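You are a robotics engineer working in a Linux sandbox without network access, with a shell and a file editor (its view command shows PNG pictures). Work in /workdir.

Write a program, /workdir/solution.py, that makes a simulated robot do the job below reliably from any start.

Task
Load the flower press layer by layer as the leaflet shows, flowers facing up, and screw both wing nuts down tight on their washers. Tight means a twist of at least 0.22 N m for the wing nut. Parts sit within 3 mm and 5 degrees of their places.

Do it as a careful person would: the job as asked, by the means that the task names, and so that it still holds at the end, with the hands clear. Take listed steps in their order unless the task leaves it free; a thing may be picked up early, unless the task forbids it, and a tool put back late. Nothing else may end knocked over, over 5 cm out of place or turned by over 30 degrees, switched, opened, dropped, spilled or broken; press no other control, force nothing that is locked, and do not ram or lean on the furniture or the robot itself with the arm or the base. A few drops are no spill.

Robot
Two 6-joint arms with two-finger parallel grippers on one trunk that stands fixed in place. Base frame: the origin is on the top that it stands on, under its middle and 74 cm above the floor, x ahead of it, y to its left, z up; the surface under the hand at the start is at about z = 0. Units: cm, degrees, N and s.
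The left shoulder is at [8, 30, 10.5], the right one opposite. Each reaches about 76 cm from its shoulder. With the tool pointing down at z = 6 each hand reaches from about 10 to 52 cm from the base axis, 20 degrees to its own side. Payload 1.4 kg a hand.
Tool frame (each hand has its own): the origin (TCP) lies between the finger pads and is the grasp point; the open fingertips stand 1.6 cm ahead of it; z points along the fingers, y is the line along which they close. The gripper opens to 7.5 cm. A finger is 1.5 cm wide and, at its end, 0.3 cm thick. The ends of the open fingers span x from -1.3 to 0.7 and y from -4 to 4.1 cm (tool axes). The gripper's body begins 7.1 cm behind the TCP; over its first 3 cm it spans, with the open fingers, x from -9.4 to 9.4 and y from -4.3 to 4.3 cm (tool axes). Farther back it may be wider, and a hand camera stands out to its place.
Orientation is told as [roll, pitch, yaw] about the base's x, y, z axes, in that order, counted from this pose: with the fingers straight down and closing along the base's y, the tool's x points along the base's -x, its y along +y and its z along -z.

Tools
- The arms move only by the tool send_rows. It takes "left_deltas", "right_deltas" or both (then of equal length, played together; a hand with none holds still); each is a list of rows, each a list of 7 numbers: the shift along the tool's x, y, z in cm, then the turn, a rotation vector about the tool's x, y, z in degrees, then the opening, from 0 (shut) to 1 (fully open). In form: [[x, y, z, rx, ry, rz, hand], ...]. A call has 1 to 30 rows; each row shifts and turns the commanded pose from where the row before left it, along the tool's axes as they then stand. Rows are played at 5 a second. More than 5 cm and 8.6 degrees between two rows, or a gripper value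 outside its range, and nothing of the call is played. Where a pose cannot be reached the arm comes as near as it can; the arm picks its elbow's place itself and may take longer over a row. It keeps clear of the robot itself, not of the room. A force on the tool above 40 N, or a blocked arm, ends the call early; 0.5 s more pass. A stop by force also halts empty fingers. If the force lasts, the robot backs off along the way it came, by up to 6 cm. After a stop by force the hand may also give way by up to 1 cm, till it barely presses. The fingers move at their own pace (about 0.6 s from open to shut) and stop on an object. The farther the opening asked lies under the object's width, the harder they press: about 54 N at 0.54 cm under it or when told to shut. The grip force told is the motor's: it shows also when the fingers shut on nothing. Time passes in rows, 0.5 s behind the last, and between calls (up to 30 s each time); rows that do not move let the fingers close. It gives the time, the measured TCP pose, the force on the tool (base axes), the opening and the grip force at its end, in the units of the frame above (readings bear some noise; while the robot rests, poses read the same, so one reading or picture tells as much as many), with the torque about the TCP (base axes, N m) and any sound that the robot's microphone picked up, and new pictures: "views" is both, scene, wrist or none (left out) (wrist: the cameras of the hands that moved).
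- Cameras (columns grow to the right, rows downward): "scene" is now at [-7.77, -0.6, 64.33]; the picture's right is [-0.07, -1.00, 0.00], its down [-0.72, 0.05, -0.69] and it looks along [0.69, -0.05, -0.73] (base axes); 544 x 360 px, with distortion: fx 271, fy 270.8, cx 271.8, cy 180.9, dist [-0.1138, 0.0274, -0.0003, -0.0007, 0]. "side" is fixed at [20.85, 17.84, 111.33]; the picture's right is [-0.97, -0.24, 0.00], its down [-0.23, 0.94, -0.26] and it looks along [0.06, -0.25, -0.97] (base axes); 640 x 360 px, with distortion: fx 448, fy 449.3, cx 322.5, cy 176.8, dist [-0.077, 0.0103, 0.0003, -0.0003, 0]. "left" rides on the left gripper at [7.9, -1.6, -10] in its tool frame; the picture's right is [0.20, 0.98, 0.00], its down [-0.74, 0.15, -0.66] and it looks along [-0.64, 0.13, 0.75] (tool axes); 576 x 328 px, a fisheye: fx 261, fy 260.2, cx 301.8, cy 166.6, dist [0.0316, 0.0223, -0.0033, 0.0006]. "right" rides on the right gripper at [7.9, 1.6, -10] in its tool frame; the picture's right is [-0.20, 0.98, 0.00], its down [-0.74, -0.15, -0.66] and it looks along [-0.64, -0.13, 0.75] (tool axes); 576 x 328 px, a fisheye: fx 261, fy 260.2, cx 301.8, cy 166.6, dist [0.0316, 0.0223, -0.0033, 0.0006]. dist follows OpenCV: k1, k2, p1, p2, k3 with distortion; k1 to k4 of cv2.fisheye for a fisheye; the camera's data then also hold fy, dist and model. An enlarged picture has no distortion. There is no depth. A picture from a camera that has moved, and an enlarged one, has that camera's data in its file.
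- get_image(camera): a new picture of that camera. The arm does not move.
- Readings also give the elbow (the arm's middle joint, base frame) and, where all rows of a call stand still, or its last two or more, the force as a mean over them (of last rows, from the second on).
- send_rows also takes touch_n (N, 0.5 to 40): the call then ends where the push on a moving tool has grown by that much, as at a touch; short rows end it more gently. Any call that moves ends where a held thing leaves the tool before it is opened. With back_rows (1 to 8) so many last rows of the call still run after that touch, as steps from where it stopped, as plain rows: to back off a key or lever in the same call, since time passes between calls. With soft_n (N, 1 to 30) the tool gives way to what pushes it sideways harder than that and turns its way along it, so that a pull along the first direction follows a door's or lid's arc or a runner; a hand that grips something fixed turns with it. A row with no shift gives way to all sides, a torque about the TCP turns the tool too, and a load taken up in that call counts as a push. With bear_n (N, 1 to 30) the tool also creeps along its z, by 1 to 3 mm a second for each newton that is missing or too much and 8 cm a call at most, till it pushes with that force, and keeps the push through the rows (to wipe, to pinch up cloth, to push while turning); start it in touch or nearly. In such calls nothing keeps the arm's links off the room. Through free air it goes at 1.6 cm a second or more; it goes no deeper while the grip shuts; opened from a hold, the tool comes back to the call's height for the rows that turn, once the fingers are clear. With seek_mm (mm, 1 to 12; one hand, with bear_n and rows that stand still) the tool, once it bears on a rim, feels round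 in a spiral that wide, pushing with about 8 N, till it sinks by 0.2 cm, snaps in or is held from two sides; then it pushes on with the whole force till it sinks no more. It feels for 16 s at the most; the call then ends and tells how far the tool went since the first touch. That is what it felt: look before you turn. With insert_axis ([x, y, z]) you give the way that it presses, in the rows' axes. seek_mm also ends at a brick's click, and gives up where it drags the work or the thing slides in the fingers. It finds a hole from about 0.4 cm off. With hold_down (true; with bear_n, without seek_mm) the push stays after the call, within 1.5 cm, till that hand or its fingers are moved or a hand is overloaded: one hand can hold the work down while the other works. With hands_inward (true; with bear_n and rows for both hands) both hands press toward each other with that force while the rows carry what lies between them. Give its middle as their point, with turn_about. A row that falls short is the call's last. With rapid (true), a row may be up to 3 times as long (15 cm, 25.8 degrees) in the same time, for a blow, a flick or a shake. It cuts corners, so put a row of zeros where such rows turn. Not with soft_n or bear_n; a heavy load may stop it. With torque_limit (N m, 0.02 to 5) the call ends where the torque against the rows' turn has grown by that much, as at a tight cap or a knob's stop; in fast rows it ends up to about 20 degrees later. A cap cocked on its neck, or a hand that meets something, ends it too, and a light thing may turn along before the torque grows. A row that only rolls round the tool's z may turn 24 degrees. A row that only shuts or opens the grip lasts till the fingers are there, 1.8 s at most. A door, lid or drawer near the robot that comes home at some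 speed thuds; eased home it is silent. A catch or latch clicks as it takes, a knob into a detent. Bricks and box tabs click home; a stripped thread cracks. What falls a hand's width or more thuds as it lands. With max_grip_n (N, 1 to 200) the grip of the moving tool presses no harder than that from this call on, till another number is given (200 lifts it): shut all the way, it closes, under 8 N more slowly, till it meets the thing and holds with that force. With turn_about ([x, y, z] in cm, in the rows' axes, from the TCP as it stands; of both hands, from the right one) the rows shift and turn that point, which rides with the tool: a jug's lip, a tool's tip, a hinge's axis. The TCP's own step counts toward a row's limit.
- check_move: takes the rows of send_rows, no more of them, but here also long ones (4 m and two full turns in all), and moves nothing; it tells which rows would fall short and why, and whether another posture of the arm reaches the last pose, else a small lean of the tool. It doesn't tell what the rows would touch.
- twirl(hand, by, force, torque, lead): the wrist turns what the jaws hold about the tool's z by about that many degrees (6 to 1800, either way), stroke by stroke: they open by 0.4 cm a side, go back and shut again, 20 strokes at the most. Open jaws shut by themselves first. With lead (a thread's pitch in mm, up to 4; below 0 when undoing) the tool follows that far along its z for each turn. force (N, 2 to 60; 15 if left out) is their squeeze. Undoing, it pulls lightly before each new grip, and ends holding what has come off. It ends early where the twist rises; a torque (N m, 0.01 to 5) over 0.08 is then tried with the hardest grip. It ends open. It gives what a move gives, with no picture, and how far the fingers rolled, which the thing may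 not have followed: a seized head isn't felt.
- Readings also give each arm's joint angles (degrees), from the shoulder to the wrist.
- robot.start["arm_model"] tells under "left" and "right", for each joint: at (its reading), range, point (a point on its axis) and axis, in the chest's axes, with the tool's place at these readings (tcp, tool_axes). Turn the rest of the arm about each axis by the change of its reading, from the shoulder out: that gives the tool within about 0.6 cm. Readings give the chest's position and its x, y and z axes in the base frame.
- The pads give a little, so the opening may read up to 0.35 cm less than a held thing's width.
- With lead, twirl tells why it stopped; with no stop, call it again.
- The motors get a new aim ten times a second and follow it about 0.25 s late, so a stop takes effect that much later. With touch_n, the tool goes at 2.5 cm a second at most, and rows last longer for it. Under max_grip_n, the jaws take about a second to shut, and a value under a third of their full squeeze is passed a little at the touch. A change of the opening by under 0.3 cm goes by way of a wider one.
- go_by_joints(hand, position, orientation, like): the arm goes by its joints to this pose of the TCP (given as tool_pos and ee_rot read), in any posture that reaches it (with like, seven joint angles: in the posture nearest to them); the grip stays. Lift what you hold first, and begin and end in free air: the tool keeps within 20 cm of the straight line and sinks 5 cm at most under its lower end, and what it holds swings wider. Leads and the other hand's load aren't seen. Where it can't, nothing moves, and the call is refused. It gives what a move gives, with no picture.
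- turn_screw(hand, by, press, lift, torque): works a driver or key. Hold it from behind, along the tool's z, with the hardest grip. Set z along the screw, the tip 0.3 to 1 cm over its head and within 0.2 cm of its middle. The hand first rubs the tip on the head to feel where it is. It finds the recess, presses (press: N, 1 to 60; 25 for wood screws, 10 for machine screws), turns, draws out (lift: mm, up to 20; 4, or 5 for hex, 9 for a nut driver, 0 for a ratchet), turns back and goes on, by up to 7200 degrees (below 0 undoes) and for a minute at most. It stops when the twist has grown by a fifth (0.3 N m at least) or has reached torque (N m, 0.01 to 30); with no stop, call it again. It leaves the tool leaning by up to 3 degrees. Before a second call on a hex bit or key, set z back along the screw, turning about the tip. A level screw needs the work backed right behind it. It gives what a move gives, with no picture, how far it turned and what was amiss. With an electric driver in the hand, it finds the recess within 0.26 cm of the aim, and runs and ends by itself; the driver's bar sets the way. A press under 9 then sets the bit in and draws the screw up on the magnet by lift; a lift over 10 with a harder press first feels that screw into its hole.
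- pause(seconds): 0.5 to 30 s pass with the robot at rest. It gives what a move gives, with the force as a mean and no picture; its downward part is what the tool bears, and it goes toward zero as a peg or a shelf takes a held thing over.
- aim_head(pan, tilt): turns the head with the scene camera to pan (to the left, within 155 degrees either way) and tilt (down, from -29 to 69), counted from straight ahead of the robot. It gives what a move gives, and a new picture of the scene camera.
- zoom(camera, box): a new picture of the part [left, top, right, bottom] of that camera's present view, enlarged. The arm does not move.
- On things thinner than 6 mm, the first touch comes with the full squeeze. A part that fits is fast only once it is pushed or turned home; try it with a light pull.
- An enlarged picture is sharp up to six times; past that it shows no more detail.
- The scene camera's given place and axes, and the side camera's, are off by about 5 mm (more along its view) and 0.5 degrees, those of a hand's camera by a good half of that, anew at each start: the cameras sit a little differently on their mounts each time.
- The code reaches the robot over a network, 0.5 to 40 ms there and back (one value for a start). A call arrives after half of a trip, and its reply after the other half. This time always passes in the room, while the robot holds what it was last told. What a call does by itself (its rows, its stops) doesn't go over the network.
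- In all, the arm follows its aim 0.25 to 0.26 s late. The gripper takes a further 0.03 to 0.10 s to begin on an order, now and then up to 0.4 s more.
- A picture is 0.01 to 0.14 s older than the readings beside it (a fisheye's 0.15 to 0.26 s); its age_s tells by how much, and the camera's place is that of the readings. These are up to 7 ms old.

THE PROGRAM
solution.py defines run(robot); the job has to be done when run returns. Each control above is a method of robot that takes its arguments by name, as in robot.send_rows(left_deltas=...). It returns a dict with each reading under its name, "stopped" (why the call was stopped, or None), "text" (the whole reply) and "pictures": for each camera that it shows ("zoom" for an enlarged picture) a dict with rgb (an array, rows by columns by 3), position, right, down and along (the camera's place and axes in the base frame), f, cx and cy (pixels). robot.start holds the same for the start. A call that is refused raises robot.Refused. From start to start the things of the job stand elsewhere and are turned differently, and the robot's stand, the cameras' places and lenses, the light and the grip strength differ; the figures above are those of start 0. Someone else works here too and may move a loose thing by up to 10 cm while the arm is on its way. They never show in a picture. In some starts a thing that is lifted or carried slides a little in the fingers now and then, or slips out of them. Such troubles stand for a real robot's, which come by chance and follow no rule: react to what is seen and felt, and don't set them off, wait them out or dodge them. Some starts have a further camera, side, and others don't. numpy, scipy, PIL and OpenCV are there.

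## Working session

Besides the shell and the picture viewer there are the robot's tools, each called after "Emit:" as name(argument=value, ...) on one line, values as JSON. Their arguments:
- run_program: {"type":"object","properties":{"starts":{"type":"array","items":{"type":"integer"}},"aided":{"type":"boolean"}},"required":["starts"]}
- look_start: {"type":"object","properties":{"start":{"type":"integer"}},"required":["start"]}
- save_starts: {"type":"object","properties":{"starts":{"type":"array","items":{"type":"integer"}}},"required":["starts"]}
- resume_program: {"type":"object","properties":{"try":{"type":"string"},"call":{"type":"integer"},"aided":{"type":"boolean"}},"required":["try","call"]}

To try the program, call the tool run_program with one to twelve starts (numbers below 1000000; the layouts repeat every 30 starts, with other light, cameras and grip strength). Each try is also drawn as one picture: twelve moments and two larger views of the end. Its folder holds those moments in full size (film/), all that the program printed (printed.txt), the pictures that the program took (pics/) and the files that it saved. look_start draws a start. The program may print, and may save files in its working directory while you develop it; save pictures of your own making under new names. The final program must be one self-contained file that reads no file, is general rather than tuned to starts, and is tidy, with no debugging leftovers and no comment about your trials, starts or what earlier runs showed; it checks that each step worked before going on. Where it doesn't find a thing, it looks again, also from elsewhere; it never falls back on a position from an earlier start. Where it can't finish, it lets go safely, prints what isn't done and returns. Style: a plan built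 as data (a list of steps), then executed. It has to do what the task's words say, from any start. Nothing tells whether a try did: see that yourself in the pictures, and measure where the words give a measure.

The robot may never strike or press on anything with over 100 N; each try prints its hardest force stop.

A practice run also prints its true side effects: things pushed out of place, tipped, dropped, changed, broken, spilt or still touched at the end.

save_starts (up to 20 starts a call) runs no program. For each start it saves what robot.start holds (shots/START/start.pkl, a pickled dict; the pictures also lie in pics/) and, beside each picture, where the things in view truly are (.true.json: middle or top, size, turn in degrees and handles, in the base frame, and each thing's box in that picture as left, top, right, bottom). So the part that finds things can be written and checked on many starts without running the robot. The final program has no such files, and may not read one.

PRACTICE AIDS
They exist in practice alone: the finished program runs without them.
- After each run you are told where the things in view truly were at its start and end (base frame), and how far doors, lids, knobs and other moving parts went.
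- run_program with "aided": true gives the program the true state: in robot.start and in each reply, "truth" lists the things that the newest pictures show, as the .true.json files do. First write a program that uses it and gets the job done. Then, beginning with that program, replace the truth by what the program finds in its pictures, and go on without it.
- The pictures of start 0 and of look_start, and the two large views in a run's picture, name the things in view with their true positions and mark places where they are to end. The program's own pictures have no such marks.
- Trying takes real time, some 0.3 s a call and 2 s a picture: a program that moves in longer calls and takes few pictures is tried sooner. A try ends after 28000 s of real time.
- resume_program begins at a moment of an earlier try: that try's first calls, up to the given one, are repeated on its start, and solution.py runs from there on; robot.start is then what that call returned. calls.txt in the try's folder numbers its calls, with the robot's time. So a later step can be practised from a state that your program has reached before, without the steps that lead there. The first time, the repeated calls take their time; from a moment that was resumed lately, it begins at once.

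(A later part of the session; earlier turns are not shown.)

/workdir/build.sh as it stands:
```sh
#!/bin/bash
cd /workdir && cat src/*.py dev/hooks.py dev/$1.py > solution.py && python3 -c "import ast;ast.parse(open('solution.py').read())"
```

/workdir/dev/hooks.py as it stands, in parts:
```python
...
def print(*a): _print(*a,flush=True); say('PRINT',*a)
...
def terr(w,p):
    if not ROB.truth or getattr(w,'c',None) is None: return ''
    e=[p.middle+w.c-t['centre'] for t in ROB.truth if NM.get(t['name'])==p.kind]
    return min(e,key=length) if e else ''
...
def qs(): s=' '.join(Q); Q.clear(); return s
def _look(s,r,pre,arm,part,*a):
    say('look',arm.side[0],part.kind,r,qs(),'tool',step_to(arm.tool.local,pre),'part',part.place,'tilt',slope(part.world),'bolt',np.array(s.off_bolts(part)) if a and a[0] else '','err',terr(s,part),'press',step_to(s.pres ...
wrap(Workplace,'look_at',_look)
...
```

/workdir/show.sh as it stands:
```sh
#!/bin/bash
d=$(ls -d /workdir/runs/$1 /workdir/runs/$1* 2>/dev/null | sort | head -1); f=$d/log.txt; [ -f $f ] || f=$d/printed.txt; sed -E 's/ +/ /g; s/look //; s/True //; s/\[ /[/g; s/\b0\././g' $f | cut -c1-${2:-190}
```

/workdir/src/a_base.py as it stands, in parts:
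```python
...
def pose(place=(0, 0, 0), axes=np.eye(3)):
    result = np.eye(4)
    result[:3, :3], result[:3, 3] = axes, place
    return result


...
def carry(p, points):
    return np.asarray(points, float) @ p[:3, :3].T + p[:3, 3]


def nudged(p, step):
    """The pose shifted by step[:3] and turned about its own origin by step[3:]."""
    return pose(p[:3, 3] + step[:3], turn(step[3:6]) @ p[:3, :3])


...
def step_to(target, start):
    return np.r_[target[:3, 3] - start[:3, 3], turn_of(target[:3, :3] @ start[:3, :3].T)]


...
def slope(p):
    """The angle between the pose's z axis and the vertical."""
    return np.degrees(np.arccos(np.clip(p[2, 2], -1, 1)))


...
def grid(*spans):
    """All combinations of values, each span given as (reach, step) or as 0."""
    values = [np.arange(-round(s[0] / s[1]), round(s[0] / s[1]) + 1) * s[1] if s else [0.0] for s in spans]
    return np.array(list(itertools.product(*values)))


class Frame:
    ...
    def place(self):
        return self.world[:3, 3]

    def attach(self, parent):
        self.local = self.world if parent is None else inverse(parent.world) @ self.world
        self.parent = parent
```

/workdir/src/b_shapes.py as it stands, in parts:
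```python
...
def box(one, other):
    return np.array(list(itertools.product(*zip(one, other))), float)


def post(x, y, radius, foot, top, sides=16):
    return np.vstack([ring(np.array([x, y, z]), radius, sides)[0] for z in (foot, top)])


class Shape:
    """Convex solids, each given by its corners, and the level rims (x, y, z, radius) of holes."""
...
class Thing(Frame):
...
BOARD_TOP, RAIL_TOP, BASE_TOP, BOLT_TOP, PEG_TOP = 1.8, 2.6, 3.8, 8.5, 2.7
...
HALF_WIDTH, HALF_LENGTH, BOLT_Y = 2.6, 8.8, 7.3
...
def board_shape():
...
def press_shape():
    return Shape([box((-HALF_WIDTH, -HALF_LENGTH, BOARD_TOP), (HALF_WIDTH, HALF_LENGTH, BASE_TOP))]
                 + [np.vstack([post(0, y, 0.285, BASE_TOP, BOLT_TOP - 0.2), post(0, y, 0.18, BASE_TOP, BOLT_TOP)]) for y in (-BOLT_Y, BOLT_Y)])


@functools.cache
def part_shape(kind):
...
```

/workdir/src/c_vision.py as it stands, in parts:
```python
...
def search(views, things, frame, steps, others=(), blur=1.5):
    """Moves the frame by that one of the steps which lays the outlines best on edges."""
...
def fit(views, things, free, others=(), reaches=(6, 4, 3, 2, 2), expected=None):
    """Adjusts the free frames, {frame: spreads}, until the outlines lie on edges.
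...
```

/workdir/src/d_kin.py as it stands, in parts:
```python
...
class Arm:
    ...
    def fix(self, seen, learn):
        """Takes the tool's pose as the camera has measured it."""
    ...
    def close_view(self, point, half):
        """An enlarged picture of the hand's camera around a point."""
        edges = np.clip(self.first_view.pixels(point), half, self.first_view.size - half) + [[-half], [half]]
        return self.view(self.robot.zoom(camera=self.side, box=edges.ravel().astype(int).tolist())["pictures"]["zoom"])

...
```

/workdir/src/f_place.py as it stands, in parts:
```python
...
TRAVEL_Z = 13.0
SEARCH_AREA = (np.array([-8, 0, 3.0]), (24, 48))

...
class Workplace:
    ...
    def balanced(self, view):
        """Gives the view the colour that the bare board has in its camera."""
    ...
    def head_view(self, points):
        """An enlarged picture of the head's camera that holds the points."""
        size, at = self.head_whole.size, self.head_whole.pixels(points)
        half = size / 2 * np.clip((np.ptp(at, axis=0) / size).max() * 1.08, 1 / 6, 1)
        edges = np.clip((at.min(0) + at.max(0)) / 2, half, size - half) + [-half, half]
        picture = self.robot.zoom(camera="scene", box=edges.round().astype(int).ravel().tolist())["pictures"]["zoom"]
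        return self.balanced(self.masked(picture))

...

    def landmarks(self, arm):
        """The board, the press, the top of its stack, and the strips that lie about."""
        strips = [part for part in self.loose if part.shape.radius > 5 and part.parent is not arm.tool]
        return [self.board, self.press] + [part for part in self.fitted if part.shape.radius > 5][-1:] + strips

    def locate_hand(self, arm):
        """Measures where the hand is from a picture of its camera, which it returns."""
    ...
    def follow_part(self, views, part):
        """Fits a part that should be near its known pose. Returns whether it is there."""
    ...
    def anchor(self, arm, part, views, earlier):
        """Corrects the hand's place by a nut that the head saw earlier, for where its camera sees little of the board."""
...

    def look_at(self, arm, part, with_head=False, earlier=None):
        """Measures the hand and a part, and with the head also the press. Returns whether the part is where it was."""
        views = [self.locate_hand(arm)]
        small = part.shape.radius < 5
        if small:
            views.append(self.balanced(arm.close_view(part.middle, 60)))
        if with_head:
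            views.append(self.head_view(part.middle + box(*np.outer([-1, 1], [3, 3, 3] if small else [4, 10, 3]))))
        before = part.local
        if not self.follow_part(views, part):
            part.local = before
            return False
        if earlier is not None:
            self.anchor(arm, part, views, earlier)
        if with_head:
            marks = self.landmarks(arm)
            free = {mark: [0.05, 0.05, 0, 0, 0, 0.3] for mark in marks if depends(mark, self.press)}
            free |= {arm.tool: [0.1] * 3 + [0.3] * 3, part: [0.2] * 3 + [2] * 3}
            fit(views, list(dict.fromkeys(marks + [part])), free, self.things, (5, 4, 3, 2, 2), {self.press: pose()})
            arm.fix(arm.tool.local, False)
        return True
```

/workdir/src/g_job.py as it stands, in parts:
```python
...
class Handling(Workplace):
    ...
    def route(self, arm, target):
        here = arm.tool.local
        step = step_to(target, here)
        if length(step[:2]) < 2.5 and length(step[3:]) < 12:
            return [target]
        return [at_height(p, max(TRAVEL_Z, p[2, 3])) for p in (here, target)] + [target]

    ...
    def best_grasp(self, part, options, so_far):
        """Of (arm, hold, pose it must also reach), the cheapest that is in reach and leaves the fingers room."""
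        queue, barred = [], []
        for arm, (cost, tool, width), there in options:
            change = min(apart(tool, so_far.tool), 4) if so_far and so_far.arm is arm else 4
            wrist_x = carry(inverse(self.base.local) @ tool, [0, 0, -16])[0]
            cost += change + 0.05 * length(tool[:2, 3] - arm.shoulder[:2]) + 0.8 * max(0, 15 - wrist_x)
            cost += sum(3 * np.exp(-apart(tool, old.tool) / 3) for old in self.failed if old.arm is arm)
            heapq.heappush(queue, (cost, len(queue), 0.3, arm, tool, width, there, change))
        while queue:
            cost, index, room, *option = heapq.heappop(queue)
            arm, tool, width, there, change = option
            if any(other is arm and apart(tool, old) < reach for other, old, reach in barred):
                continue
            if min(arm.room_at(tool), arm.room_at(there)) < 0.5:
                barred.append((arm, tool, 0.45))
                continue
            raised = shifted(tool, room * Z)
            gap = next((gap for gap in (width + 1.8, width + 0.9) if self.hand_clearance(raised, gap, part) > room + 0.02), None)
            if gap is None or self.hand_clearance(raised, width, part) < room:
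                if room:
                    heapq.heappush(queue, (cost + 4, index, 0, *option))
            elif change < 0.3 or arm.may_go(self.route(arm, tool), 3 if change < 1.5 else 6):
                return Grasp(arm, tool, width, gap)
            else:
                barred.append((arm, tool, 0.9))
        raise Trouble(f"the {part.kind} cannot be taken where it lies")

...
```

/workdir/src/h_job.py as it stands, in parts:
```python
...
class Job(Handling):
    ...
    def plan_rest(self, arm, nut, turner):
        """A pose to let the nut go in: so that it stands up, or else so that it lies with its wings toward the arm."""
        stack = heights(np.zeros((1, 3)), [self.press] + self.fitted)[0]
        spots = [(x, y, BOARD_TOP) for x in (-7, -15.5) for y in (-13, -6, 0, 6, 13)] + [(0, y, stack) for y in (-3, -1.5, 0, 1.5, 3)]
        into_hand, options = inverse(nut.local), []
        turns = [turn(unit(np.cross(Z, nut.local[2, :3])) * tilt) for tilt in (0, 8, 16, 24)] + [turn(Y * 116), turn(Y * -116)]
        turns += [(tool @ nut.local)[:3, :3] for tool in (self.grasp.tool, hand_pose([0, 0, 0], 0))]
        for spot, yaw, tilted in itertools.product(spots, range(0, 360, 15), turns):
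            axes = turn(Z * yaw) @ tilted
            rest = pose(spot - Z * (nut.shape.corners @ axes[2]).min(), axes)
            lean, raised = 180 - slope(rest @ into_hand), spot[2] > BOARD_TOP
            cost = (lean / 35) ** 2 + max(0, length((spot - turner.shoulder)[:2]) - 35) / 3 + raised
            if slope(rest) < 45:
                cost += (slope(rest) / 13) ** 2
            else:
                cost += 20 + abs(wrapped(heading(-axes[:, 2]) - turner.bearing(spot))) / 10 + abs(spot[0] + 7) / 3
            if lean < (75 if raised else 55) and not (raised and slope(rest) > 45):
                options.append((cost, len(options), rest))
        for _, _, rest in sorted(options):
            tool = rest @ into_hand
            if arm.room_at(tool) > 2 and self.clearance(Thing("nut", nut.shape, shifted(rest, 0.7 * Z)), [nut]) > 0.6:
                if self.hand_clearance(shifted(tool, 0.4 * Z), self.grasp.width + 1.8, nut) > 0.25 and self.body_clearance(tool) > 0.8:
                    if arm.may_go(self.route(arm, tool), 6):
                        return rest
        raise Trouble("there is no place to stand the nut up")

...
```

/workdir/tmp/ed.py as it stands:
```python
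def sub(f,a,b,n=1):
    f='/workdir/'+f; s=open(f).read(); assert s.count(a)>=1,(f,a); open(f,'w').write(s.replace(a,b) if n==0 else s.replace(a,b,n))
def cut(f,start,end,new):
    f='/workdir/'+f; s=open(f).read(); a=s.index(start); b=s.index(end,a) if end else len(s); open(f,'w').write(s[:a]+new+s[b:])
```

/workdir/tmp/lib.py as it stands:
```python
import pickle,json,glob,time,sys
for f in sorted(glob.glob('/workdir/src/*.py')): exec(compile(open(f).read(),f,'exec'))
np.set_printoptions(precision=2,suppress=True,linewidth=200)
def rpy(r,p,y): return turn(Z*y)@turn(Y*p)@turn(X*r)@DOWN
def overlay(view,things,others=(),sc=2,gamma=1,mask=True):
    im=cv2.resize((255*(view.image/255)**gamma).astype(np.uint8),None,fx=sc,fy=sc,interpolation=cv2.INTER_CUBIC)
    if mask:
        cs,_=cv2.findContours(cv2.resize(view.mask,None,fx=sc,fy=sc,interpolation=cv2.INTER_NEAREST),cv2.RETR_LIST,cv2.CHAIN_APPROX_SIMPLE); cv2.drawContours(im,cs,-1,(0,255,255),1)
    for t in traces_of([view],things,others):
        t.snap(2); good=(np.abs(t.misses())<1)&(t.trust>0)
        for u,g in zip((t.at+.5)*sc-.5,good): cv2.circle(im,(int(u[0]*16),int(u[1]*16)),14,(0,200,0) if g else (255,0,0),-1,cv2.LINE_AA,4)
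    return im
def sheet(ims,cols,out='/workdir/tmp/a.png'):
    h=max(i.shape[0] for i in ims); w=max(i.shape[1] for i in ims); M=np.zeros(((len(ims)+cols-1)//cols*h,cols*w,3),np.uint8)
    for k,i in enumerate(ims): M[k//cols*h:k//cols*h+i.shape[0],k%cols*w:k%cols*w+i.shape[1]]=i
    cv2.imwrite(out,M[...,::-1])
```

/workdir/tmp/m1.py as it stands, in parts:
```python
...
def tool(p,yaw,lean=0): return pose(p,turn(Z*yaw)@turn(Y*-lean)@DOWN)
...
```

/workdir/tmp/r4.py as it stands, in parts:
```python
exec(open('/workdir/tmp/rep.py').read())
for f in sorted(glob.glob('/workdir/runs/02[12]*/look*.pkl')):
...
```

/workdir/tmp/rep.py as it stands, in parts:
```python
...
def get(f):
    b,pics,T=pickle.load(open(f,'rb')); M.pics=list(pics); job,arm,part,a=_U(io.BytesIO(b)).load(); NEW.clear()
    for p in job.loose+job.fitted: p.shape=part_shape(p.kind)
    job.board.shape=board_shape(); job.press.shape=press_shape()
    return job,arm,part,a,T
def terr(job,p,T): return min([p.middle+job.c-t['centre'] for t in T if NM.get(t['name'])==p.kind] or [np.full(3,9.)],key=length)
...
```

```bash
cd /workdir; ./show.sh 024_start15 700
```

```text
[0] left hand would fall short: row 4, 5, 15, 16, 17 (row 4: the arm would meet the robot's body; short by 1.2 cm and .0 degrees; another posture of the arm reaches the last pose)
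[0] left hand would fall short: row 4, 16, 17 (row 4: the arm would meet the robot's body; short by .5 cm and .0 degrees; another posture of the arm reaches the last pose)
[0] left hand would fall short: row 16 (row 16: the arm would meet the robot's body; short by 1.1 cm and .0 degrees; another posture of the arm reaches the last pose)
[0] 15 16 
 -180 j[72. -25. 148. 57. 90. -108.] 
 -150 j[72. -18. 144. 54. 90. -78.] 4
 -120 j[69. -13. 141. 52. 90. -51.] 4
 -90 j[64. -10. 138. 52. 90. -26.] 16
 -60 j[58. -8. 137. 51. 90. -2.] 4
 -30 j[52. -9. 138. 52. 90. 22.] 
 0 j[46. -12. 140. 52. 90. 46.] 
 30 j[43. -17. 144. 54. 90. 73.] 16
 60 j[42. -24. 147. 56. 90. 102.] 4
[0] 13 14 
 -180 j[81. -21. 146. 55. 90. -99.] 
 -150 j[80. -15. 142. 53. 90. -70.] 16
 -120 j[76. -10. 138. 52. 90. -44.] 16
 -90 j[71. -7. 136. 51. 90. -19.] 16
 -60 j[65. -7. 135. 51. 90. 5.] 16
 -30 j[59. -8. 137. 51. 90. 29.] 
 0 j[55. -12. 140. 52. 90. 55.] 
 30 j[52. -17. 143. 54. 90. 82.] 4
 60 j[53. -23. 147. 56. 90. 113.] 4
[0] 14 9 
 -180 j[80. -8. 136. 51. 90. -100.] 
 -150 j[80. -3. 132. 51. 90. -70.] 
 -120 j[77. 2. 128. 51. 90. -43.] 
 -90 j[72. 4. 125. 51. 90. -18.] 
 -60 j[68. 4. 125. 51. 90. 8.] 
 -30 j[63. 3. 126. 51. 90. 33.] 
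 0 j[59. -1. 130. 51. 90. 59.] 
 30 j[58. -6. 135. 51. 90. 88.] 
[0] 13 3 
 -180 j[84. 5. 124. 51. 90. -96.] 
 -150 j[84. 10. 119. 52. 90. -66.] 2
 -120 j[81. 13. 114. 53. 90. -39.] 2
 -90 j[77. 15. 112. 53. 90. -13.] 14
 -60 j[73. 15. 112. 53. 90. 13.] 
 -30 j[70. 13. 114. 52. 90. 40.] 
 0 j[67. 10. 119. 52. 90. 67.] 14
 30 j[66. 5. 124. 51. 90. 96.] 
[0] 14 -5 
 -180 j[84. 21. 103. 55. 90. -96.] 
 -150 j[84. 26. 97. 57. 90. -66.] 14
 -120 j[81. 30. 91. 59. 90. -39.] 
 -90 j[78. 32. 88. 60. 90. -11.] 
 -60 j[75. 32. 88. 60. 90. 15.] 
 -30 j[72. 29. 92. 59. 90. 42.] 
 0 j[70. 25. 98. 57. 90. 70.] 
 30 j[70. 21. 104. 55. 90. 100.] 
[0] 13 20 
 -180 j[75. -38. 154. 64. 90. -105.] 
 -150 j[75. -31. 151. 60. 90. -75.] 1
 -120 j[71. -25. 148. 57. 90. -49.] 1
 -90 j[64. -21. 146. 55. 90. -26.] 1
 -60 j[56. -20. 145. 55. 90. -4.] 1
 -30 j[48. -20. 146. 55. 90. 18.] 4
 0 j[41. -23. 147. 56. 90. 41.] 5
 30 j[36. -29. 150. 59. 90. 66.] 1
 60 j[34. -36. 153. 63. 90. 94.] 1
```

```bash
cd /workdir; grep -n "self.press\|press_shape" src/*.py | cut -c1-200
```

```text
src/b_shapes.py:119:def press_shape():
src/f_place.py:29:        self.board, self.press = Thing("board", board_shape(), pose()), Thing("press", press_shape(), pose())
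src/f_place.py:37:        return [self.board, self.press] + self.loose + self.fitted
src/f_place.py:96:        things = [Thing(t.kind, t.shape, pose(), trial) for t in (self.board, self.press)]
src/f_place.py:117:        things = [self.board, self.press]
src/f_place.py:119:        return fit(views, things, {self.head: [1, 1, 1, 0.7, 0.7, 0.7], self.press: [0.05, 0.05, 0, 0, 0, 0.3]}, things,
src/f_place.py:120:                   (5, 4, 3, 2, 2, 2), {self.press: pose()})[self.press][0]
src/f_place.py:125:        return [self.board, self.press] + [part for part in self.fitted if part.shape.radius > 5][-1:] + strips
src/f_place.py:221:            free = {mark: [0.05, 0.05, 0, 0, 0, 0.3] for mark in marks if depends(mark, self.press)}
src/f_place.py:223:            fit(views, list(dict.fromkeys(marks + [part])), free, self.things, (5, 4, 3, 2, 2), {self.press: pose()})
src/h_job.py:102:        return self.press.world @ pose(step.seat, turn(Z * (yaw if step.kind in SMALL else 180 * round(yaw / 180))))
src/h_job.py:106:        off = carry(inverse(self.press.world), part.place) - step.seat
src/h_job.py:111:        holes = carry(inverse(self.press.world), holes_of(part))
src/h_job.py:152:        part.attach(self.press)
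src/h_job.py:202:        stack = heights(np.zeros((1, 3)), [self.press] + self.fitted)[0]
src/h_job.py:262:        return self.press.world @ hand_pose([*step.seat[:2], z + WING_TIPS[0, 2] - WING_GRIP + Fingers.TIP], yaw)
src/h_job.py:295:        return length((arm.tool.place - carry(self.press.world, step.seat))[:2])
```

```bash
cd /workdir; cat > tmp/e.py <<'E'
from ed import *
cut('src/b_shapes.py','def press_shape','@functools.cache','''def press_shape():
    return Shape([box((-HALF_WIDTH, -HALF_LENGTH, BOARD_TOP), (HALF_WIDTH, HALF_LENGTH, BASE_TOP))])


def bolts_shape():
    return Shape([np.vstack([post(0, y, 0.285, BASE_TOP, BOLT_TOP - 0.2), post(0, y, 0.18, BASE_TOP, BOLT_TOP)])
                  for y in (-BOLT_Y, BOLT_Y)], (), 0.15)


''')
sub('src/f_place.py','''        self.board, self.press = Thing("board", board_shape(), pose()), Thing("press", press_shape(), pose())
''','''        self.board, self.press = Thing("board", board_shape(), pose()), Thing("press", press_shape(), pose())
        self.bolts = Thing("bolts", bolts_shape(), pose())
        self.fixtures = [self.board, self.press, self.bolts]
''')
sub('src/f_place.py','return [self.board, self.press] + self.loose + self.fitted','return self.fixtures + self.loose + self.fitted')
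sub('src/f_place.py','for t in (self.board, self.press)]','for t in self.fixtures]')
cut('src/f_place.py','        things = [self.board, self.press]\n','    def landmarks','''        things = self.fixtures
        search(views, things, self.head, grid((1, 0.25), (1, 0.25), (1.5, 0.5), 0, 0, 0), things, 2)
        return fit(views, things, {self.head: [1, 1, 1, 0.7, 0.7, 0.7]}, things, (5, 4, 3, 2, 2, 2))[self.press][0]

''')
sub('src/f_place.py','return [self.board, self.press] + [part','return self.fixtures + [part')
cut('src/f_place.py','    def look_at',None,'''    def measure_bolts(self, views):
        """The press has a little play between its guides."""
        self.bolts.local = pose()
        fit(views, [self.bolts], {self.bolts: [0.05, 0.05, 0, 0, 0, 0.25]}, self.things, (8, 6, 4, 3, 2))
        self.bolts.local = nudged(pose(), np.clip(step_to(self.bolts.local, pose()), -PLAY, PLAY))

    def look_at(self, arm, part, with_head=False, earlier=None):
        """Measures the hand and a part, and with the head also the bolts. Returns whether the part is where it was."""
        views = [self.locate_hand(arm)]
        small, before = part.shape.radius < 5, part.local
        if small:
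            views.append(self.balanced(arm.close_view(part.middle, 60)))
        if with_head:
            views.append(self.head_view(part.middle + box(*np.outer([-1, 1], [3, 3, 3] if small else [4, 10, 3]))))
        screens_board = with_head and not small and part.parent is arm.tool
        if not self.follow_part(views[:1] if screens_board else views, part):
            part.local = before
            return False
        if screens_board:
            search(views[1:], [part], arm.tool, grid((0.6, 0.05), (0.3, 0.1), 0, 0, 0, 0), self.things, 1)
        if earlier is not None:
            self.anchor(arm, part, views, earlier)
        if with_head:
            marks = [mark for mark in self.landmarks(arm) if mark not in (part, self.bolts)]
            fit(views, marks + [part], {arm.tool: [0.1] * 3 + [0.6] * 3, part: [0.2] * 3 + [2] * 3}, self.things, (5, 4, 3, 2, 2))
            arm.fix(arm.tool.local, False)
            if not screens_board:
                self.measure_bolts(views[small:])
        return True
''')
sub('src/f_place.py','SEARCH_AREA =','PLAY = np.array([0.15, 0.15, 0, 0, 0, 0.6])\nSEARCH_AREA =')
sub('src/h_job.py','self.press.world','self.bolts.world',0)
sub('src/h_job.py','        part.attach(self.press)\n','')
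sub('src/g_job.py','3 if change < 1.5 else 6','1.5 if change < 1.5 else 3.5')
sub('src/h_job.py','self.route(arm, tool), 6)','self.route(arm, tool), 3.5)')
sub('dev/hooks.py','step_to(s.press.local,pose())','step_to(s.bolts.local,pose())')
sub('tmp/rep.py',"    return job,arm,part,a,T","""    if not hasattr(job,'bolts'):
        job.press.local=pose(); job.bolts=Thing('bolts',bolts_shape(),pose()); job.fixtures=[job.board,job.press,job.bolts]
    job.bolts.shape=bolts_shape()
    return job,arm,part,a,T""")
E
cd tmp && python3 e.py && cd .. && cat > tmp/r5.py <<'E'
exec(open('/workdir/tmp/rep.py').read())
run,lo,hi=sys.argv[1],int(sys.argv[2]),int(sys.argv[3]); B=pose()
for f in sorted(glob.glob(f'/workdir/runs/{run}/look*.pkl')):
    n=int(f[-8:-4])
    if not lo<=n<=hi: continue
    job,arm,part,a,T=get(f)
    if not(a and a[0]): continue
    job.bolts.local=B; t0=time.time(); r=job.look_at(arm,part,*a); B=job.bolts.local
    pc=[np.array(t['centre'])-job.c for t in T if t['name']=='press base']
    print(n,arm.side[0],part.kind[:4],'H' if part.parent is arm.tool else '-',r or 'LOST',qs(),'err',terr(job,part,T),'z',round(part.place[2],1),'tilt',round(slope(part.world),1),'bolts',*carry(B,[[0,7.3,0],[0,-7.3,0]])[:,:2]-[[0,7.3],[0,-7.3]],pc[0][:2] if pc else '',flush=True)
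E
(timeout 550 python3 tmp/r5.py 023_start2 0 270 > tmp/a.txt 2>&1 &  timeout 550 python3 tmp/r5.py 023_start15 0 510 > tmp/b.txt 2>&1; wait); cat tmp/a.txt tmp/b.txt | sed -E 's/ +/ /g; s/\b0\././g; s/True //; s/\[ /[/g; s/ \]/]/g; s/(o[.0-9]+) o[.0-9]+/\1/'
```

```text
25 l card H o0.83 p0.95 err [-.02 .02 .03] z 8.6 tilt 1.2 bolts [. .] [. .] [. .]
31 l card H o0.8 p0.92 err [-.05 .02 -.01] z 9.0 tilt 1.1 bolts [. .] [. .] [. .]
34 l card H o0.85 p0.93 err [-.05 -.01 -.06] z 8.0 tilt 1.1 bolts [. .] [. .] [. .]
Traceback (most recent call last):
 File "/workdir/tmp/r5.py", line 8, in <module>
 job.bolts.local=B; t0=time.time(); r=job.look_at(arm,part,*a); B=job.bolts.local
 ~~~~~~~~~~~^^^^^^^^^^^^^
 File "/workdir/src/f_place.py", line 234, in look_at
 self.measure_bolts(views[small:])
 ~~~~~^^^^^^^^
TypeError: slice indices must be integers or None or have an __index__ method
26 l card H o0.55 p0.94 err [-.06 -.04 -.04] z 9.9 tilt .5 bolts [. .] [. .] [. .]
31 l card H o0.64 p0.94 err [-.04 -.02 -.05] z 9.0 tilt .1 bolts [. .] [. .] [. .]
34 l card H o0.62 p0.86 err [-.04 -.01 -.05] z 7.9 tilt 1.1 bolts [. .] [. .] [. .]
Traceback (most recent call last):
 File "/workdir/tmp/r5.py", line 8, in <module>
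 job.bolts.local=B; t0=time.time(); r=job.look_at(arm,part,*a); B=job.bolts.local
 ~~~~~~~~~~~^^^^^^^^^^^^^
 File "/workdir/src/f_place.py", line 234, in look_at
 self.measure_bolts(views[small:])
 ~~~~~^^^^^^^^
TypeError: slice indices must be integers or None or have an __index__ method
```

```bash
cd /workdir; sed -i 's/self.measure_bolts(views\[small:\])/self.measure_bolts(views[-2:])/' src/f_place.py; (timeout 550 python3 tmp/r5.py 023_start2 36 270 > tmp/a.txt 2>&1 &  timeout 550 python3 tmp/r5.py 023_start15 36 510 > tmp/b.txt 2>&1; wait); cat tmp/a.txt tmp/b.txt | sed -E 's/ +/ /g; s/\b0\././g; s/True //; s/\[ /[/g; s/ \]/]/g; s/(o[.0-9]+) o[.0-9]+/\1/; /(card|yell|blot|blue|plat) H/s/ bolts.*//; s/m\[[^]]*\] m/m/'
```

```text
39 l card - o0.68 p0.91 err [-.07 -. .01] z 3.8 tilt .5 bolts [-. .05] [-. .05] [. .1]
56 r yell H o0.63 p0.98 err [-.06 .01 .03] z 9.6 tilt 1.3
63 r yell H o0.66 p0.82 err [-.05 .02 -.01] z 8.9 tilt .9
66 r yell H o0.66 p0.95 err [-.03 -.02 -.03] z 8.5 tilt 1.1
70 r yell H o0.51 p0.95 err [-.09 . -.01] z 10.0 tilt .5
77 r yell H o0.65 p0.92 err [-.02 -.01 .08] z 8.7 tilt 1.1
80 r yell H o0.71 p0.84 err [-.14 -.08 .08] z 8.9 tilt .5
83 r yell H o0.83 p0.92 err [-.09 -.02 -.04] z 7.9 tilt .3
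88 r yell - o0.78 p0.96 err [-.01 -.06 -.07] z 4.1 tilt .2 bolts [-.01 .07] [-.06 .07] [. .1]
105 l blot H o0.78 p0.95 err [-.07 -.07 -.03] z 10.1 tilt .2
109 l blot H o0.8 p0.99 err [-.02 -.01 -.05] z 9.1 tilt .3
112 l blot H o0.78 p0.94 err [-. -.01 -.04] z 7.6 tilt .3
117 l blot - o0.81 p0.97 err [-.08 -.01 -.09] z 4.5 tilt .1 bolts [.02 .06] [-.03 .06] [. .1]
131 r card H o0.77 p0.9 err [-.01 -.01 -.02] z 9.7 tilt 1.3
138 r card H o0.82 p0.93 err [-.03 -.02 .04] z 9.2 tilt .1
142 r card H o0.67 p0.94 err [-.08 -.02 .02] z 9.0 tilt .4
148 r card H o0.77 p0.86 err [-.13 -.02 .15] z 9.0 tilt .6
151 r card H o0.69 p0.95 err [-.04 -.04 .02] z 8.1 tilt 2.9
155 r card H o0.67 p0.91 err [-.11 .03 -.01] z 9.8 tilt 1.3
159 r card H o0.76 p0.89 err [-.02 .01 -.01] z 9.0 tilt .5
163 r card H o0.81 p0.85 err [-.01 -.05 .] z 8.7 tilt .8
166 r card H o0.76 p0.95 err [-.08 .04 .02] z 8.5 tilt 1.7
170 r card H o0.74 p0.93 err [-.05 -.07 .05] z 9.8 tilt .5
175 r card H o0.72 p0.89 err [-.1 .03 .01] z 8.9 tilt .1
178 r card H o0.74 p0.84 err [-.06 .02 .03] z 8.5 tilt .2
182 r card H o0.74 p0.97 err [-.09 -.03 -.02] z 9.8 tilt .4
187 r card H o0.73 p0.97 err [-.01 .03 .05] z 8.9 tilt .1
194 r card H o0.72 p0.96 err [-.06 -.04 -.02] z 9.0 tilt .2
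198 r card H o0.73 p0.94 err [-.09 -.04 -.01] z 9.0 tilt .2
201 r card H o0.72 p0.9 err [-.08 -.04 -.] z 8.5 tilt .3
205 r card H o0.77 p0.94 err [-.08 -.06 -.03] z 10.0 tilt .0
208 r card H o0.71 p0.88 err [-.18 .04 .1] z 9.0 tilt 1.2
215 r card H o0.74 p0.96 err [-.09 -.02 -.02] z 8.9 tilt .4
218 r card H o0.76 p0.98 err [-.1 .02 -.] z 8.5 tilt .5
243 r card H o0.6 p0.9 err [-.05 -.06 .04] z 9.8 tilt .5
246 r card H o0.8 p0.98 err [-.02 -.01 -.] z 9.0 tilt 1.3
250 r card H o0.86 p0.98 err [-.07 -.06 .05] z 9.0 tilt .2
254 r card H o0.69 p0.96 err [-.01 -.01 .05] z 8.9 tilt 1.6
257 r card H o0.69 p0.86 err [-.07 . .03] z 8.5 tilt 2.9
261 r card H o0.64 p0.98 err [-.1 -.06 .03] z 9.9 tilt .8
266 r card H o0.68 p0.89 err [-.07 .03 .07] z 8.9 tilt .6
39 l card - o0.67 p0.95 err [-.05 -.03 -.06] z 3.7 tilt .4 bolts [-.03 -.05] [-.05 -.05] [. .]
57 r yell H o0.65 p0.98 err [-.05 -.12 -.04] z 9.7 tilt 1.7
62 r yell H o0.71 p0.97 err [-.1 -.07 -.] z 8.9 tilt .7
65 r yell H o0.8 p0.98 err [-. -.02 .01] z 8.9 tilt .2
68 r yell H o0.78 p0.95 err [-.05 -.09 .02] z 7.5 tilt .4
73 r yell - o0.79 p0.98 err [-.07 -.09 .] z 4.2 tilt .3 bolts [-.05 -.05] [-.06 -.05] [. .]
88 l blot H o0.49 p0.73 err [-.09 -.1 -.04] z 9.9 tilt .5
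95 l blot H o0.66 p0.78 err [-.01 -.04 -.03] z 9.0 tilt .1
98 l blot H o0.59 p0.67 err [-.41 -.09 .28] z 8.0 tilt 1.4
103 l blot - o0.59 p0.79 err [-.12 -.12 -.] z 4.6 tilt .1 bolts [-.04 -.02] [-.05 -.02] [. .]
116 r card H o0.75 p0.97 err [-.06 -.06 -.04] z 10.1 tilt .5
121 r card H o0.77 p0.93 err [-.07 -.01 -.07] z 8.8 tilt .6
124 r card H o0.82 p0.9 err [-.07 -.07 .04] z 7.7 tilt .5
129 r card - o0.75 p0.97 err [-.11 -.07 .01] z 5.0 tilt .4 bolts [-.05 -.05] [-.11 -.05] [. .]
143 l blue H o0.56 p0.77 err [-.08 -.05 -.03] z 9.9 tilt .5
147 l blue H o0.49 p0.82 err [. -.1 -.02] z 9.1 tilt .2
150 l blue H o0.64 p0.72 err [-.36 -.08 .23] z 7.8 tilt 1.7
155 l blue - o0.58 p0.64 err [-.12 -.07 -.11] z 5.3 tilt 3.6 bolts [-.06 .02] [-.03 .02] [. .1]
166 l blue - o0.8 p0.87 err [.01 -.07 -.11] z 5.3 tilt .1 bolts [-.04 .02] [-.03 .02] [. .1]
180 l blot H o0.63 p0.76 err [-.05 -.11 .04] z 10.0 tilt .6
184 l blot H o0.59 p0.76 err [-.03 -.12 -.05] z 9.0 tilt .3
187 l blot H o0.61 p0.63 err [-.13 -.11 .09] z 8.0 tilt .5
192 l blot - o0.63 p0.9 err [-.1 -.03 .02] z 5.8 tilt .2 bolts [-.07 .02] [-.01 .02] [. .1]
206 r plat H o0.81 p0.96 err [-.05 -.11 -.01] z 9.7 tilt .8
210 r plat H o0.84 p0.85 err [-.03 -.07 -.02] z 8.6 tilt 1.8
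213 r plat H o0.95 p0.81 err [-.07 -.04 .01] z 7.5 tilt .4
218 r plat - o0.69 p0.9 err [.01 -. -.02] z 6.1 tilt .4 bolts [-.02 .] [.01 .] [. .1]
260 l wash H o0.92 p0.72 err [. -.1 .13] z 10.0 tilt 2.1 bolts [-.02 .] [-.01 .] [. .1]
267 l wash H o0.94 p0.66 err [.01 .01 .05] z 8.9 tilt .8 bolts [-. .01] [-. .01] [. .1]
271 l wash H o0.93 p0.75 err [.03 -.06 -.01] z 8.9 tilt .8 bolts [-.01 .01] [-. .01] [. .1]
275 l wash H o0.9 p0.64 err [-.04 -.02 -.05] z 7.9 tilt 1.0 bolts [.01 .04] [.01 .04] [. .1]
281 l wash - o0.93 p0.71 err [-.05 -.03 .05] z 7.4 tilt 1.2 bolts [-.03 .04] [-.01 .04] [. .1]
317 r wash H o0.85 p0.7 err [-.07 -.08 .07] z 9.8 tilt 1.7 bolts [-.01 -.01] [-.03 -.01] [. .1]
321 r wash H o0.86 p0.64 err [-.01 -.03 -.04] z 8.9 tilt .5 bolts [. .] [. .] [. .1]
327 r wash H o0.85 p0.71 err [-.04 -.07 -.01] z 8.9 tilt .4 bolts [. .01] [. .01] [. .1]
331 r wash H o0.84 p0.74 err [-.06 -.08 .] z 8.1 tilt .2 bolts [.01 -.02] [.02 -.02] [. .1]
337 r wash - o0.86 p0.78 err [-.09 -.06 .01] z 7.4 tilt 1.5 bolts [. .01] [. .01] [. .1]
392 r nut H o0.84 m[.75 .66] err [-.05 -.08 -.] z 2.8 tilt .9 bolts [. .] [. .] [. .1]
398 r nut H o0.45 m[.76 .63] err [-.06 -.13 .13] z 5.0 tilt 1.6 bolts [-.01 .02] [-. .02] [. .1]
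403 r nut H LOST o0.7 m[.76 .48] err [-.1 -.15 .13] z 2.6 tilt .3 bolts [-.01 .02] [-. .02] [. .1]
425 l nut H o0.88 m[.86 .67] err [-.03 -.09 -.03] z 10.1 tilt 2.1 bolts [.01 .01] [. .01] [. .1]
430 l nut H o0.95 m[.88 .63] err [-.01 -.04 .07] z 9.0 tilt .4 bolts [-.01 .01] [-. .01] [. .1]
435 l nut H o0.95 m[.86 .59] err [-. -.07 .04] z 9.1 tilt .3 bolts [-.01 .01] [-.01 .01] [. .1]
439 l nut H o0.93 m[.79 .66] err [.07 -.1 .03] z 8.4 tilt .7 bolts [. .] [. .] [. .]
444 l nut H o0.86 m[.86 .84] err [-.17 -.11 .12] z 9.9 tilt 2.5 bolts [-.09 -.04] [-.04 -.04] [. .]
448 l nut H o0.9 m[.84 .67] err [-.03 -.01 .01] z 8.9 tilt .1 bolts [-.08 -.04] [-.03 -.04] [. .]
452 l nut H o0.9 m[.84 .69] err [-.03 -.08 .03] z 9.0 tilt .5 bolts [-.08 -.03] [-.04 -.03] [. .]
457 l nut H o0.91 m[.81 .7] err [-.05 -.08 .05] z 9.0 tilt .3 bolts [-.06 -.03] [-.03 -.03] [. .]
461 l nut H o0.92 m[.85 .61] err [-.01 -.07 .01] z 8.5 tilt .3 bolts [.01 -.02] [. -.02] [. .]
466 l nut H o0.86 m[.81 .69] err [-.09 -.03 -.01] z 9.9 tilt .4 bolts [-.07 -.07] [-.03 -.06] [. .]
470 l nut H o0.9 m[.85 .72] err [-.09 -.1 .01] z 8.8 tilt .4 bolts [-.09 -.02] [-.04 -.02] [. .]
474 l nut H o0.92 m[.83 .6] err [-.08 -.08 -.] z 8.5 tilt 1.0 bolts [.01 -.02] [. -.02] [. .]
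479 l nut H o0.87 m[.83 .72] err [-.04 -.07 .02] z 9.9 tilt .7 bolts [-.05 -.04] [-.02 -.04] [. .]
484 l nut H o0.9 m[.84 .69] err [-.05 -.1 .06] z 8.9 tilt .3 bolts [-.09 -.04] [-.04 -.04] [. .]
488 l nut H o0.93 m[.84 .63] err [-.02 -.09 .01] z 8.5 tilt 1.0 bolts [.01 -.02] [. -.02] [. .]
493 l nut H o0.87 m[.85 .68] err [-.01 -.07 .03] z 10.0 tilt .5 bolts [-.04 -.04] [-.02 -.04] [. .]
497 l nut H o0.91 m[.84 .72] err [-.07 -.1 .03] z 8.8 tilt .4 bolts [-.05 -.03] [-.02 -.03] [. .]
501 l nut H o0.91 m[.84 .71] err [-.03 -.07 .01] z 8.9 tilt .3 bolts [-.1 -.06] [-.04 -.06] [. .]
505 l nut H o0.9 m[.8 .68] err [-.1 -.07 .04] z 8.9 tilt .3 bolts [-.05 -.05] [-.02 -.05] [. .]
509 l nut H o0.92 m[.81 .63] err [-.1 -.07 .01] z 8.5 tilt .7 bolts [.01 -.03] [.01 -.03] [. .]
```

```bash
cd /workdir; cat > tmp/r6.py <<'E'
exec(open('/workdir/tmp/rep.py').read())
ims=[]
for f in sys.argv[1:]:
    job,arm,part,a,T=get(f'/workdir/runs/{f}.pkl'); t0,p0=arm.tool.local,part.local
    def rep(t): print(f[-4:],t,qs(),'tool',step_to(arm.tool.local,t0),'inhand',step_to(part.local,p0),'err',terr(job,part,T))
    rep('pre'); v=job.locate_hand(arm); rep('hand'); h=job.head_view(part.middle + box(*np.outer([-1, 1], [4, 10, 3])))
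    job.follow_part([v],part); rep('part')
    search([h], [part], arm.tool, grid((0.6, 0.05), (0.3, 0.1), 0, 0, 0, 0), job.things, 1); rep('search')
    marks = [mark for mark in job.landmarks(arm) if mark not in (part, job.bolts)]
    fit([v,h], marks + [part], {arm.tool: [0.1] * 3 + [0.6] * 3, part: [0.2] * 3 + [2] * 3}, job.things, (5, 4, 3, 2, 2)); rep('fit')
    ims+=[overlay(v,job.things,job.things,1.3),overlay(h,job.things,job.things,1.3)] if 0 else [overlay(v,job.things,job.things,1),overlay(h,job.things,job.things,1)]
sheet(ims,2)
E
python3 tmp/r6.py 023_start15/look0098 023_start15/look0150 023_start2/look0208 | sed -E 's/ +/ /g; s/\b0\././g'
```

```text
0098 pre tool [. . . . . .] inhand [. . . . . .] err [-.13 -.15 .02]
0098 hand o0.64 o0.64 tool [ .05 .09 .01 .05 .06 -.02] inhand [. . . . . .] err [-.07 -.06 .02]
0098 part p0.67 tool [ .05 .09 .01 .05 .06 -.02] inhand [-.08 .04 -.22 -.05 -1.47 -.31] err [-.03 -.05 .25]
0098 search tool [-.3 -.01 .01 .05 .06 -.02] inhand [-.08 .04 -.22 -.05 -1.47 -.31] err [-.38 -.15 .25]
0098 fit tool [-.32 .05 .07 .03 -.72 .14] inhand [-.07 .02 -.18 .85 -1.35 -.37] err [-.41 -.09 .28]
0150 pre tool [. . . . . .] inhand [. . . . . .] err [-.07 -.09 .01]
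0150 hand o0.64 o0.64 tool [-.05 .02 .02 .15 -.07 .12] inhand [. . . . . .] err [-.12 -.07 .02]
0150 part p0.72 tool [-.05 .02 .02 .15 -.07 .12] inhand [-.08 .04 -.18 -.2 -1.49 -.17] err [-.08 -.08 .22]
0150 search tool [-.3 .02 .02 .15 -.07 .12] inhand [-.08 .04 -.18 -.2 -1.49 -.17] err [-.33 -.08 .22]
0150 fit tool [-.3 .03 .05 .08 -.61 .18] inhand [-.09 .01 -.15 .64 -1.45 -.24] err [-.35 -.08 .23]
0208 pre tool [. . . . . .] inhand [. . . . . .] err [-.21 .02 .07]
0208 hand o0.69 o0.71 tool [ .1 -.18 . .08 .1 .01] inhand [. . . . . .] err [-.11 -.15 .08]
0208 part p0.88 tool [ .1 -.18 . .08 .1 .01] inhand [-.07 -. -.03 -.9 -1.12 -.27] err [-.11 -.1 .13]
0208 search tool [-.05 -.08 . .08 .1 .01] inhand [-.07 -. -.03 -.9 -1.12 -.27] err [-.26 -. .13]
0208 fit tool [ .07 -.04 -.01 .06 .01 .03] inhand [-.06 .04 -.02 -.35 -1.21 -.85] err [-.18 .03 .1 ]
```

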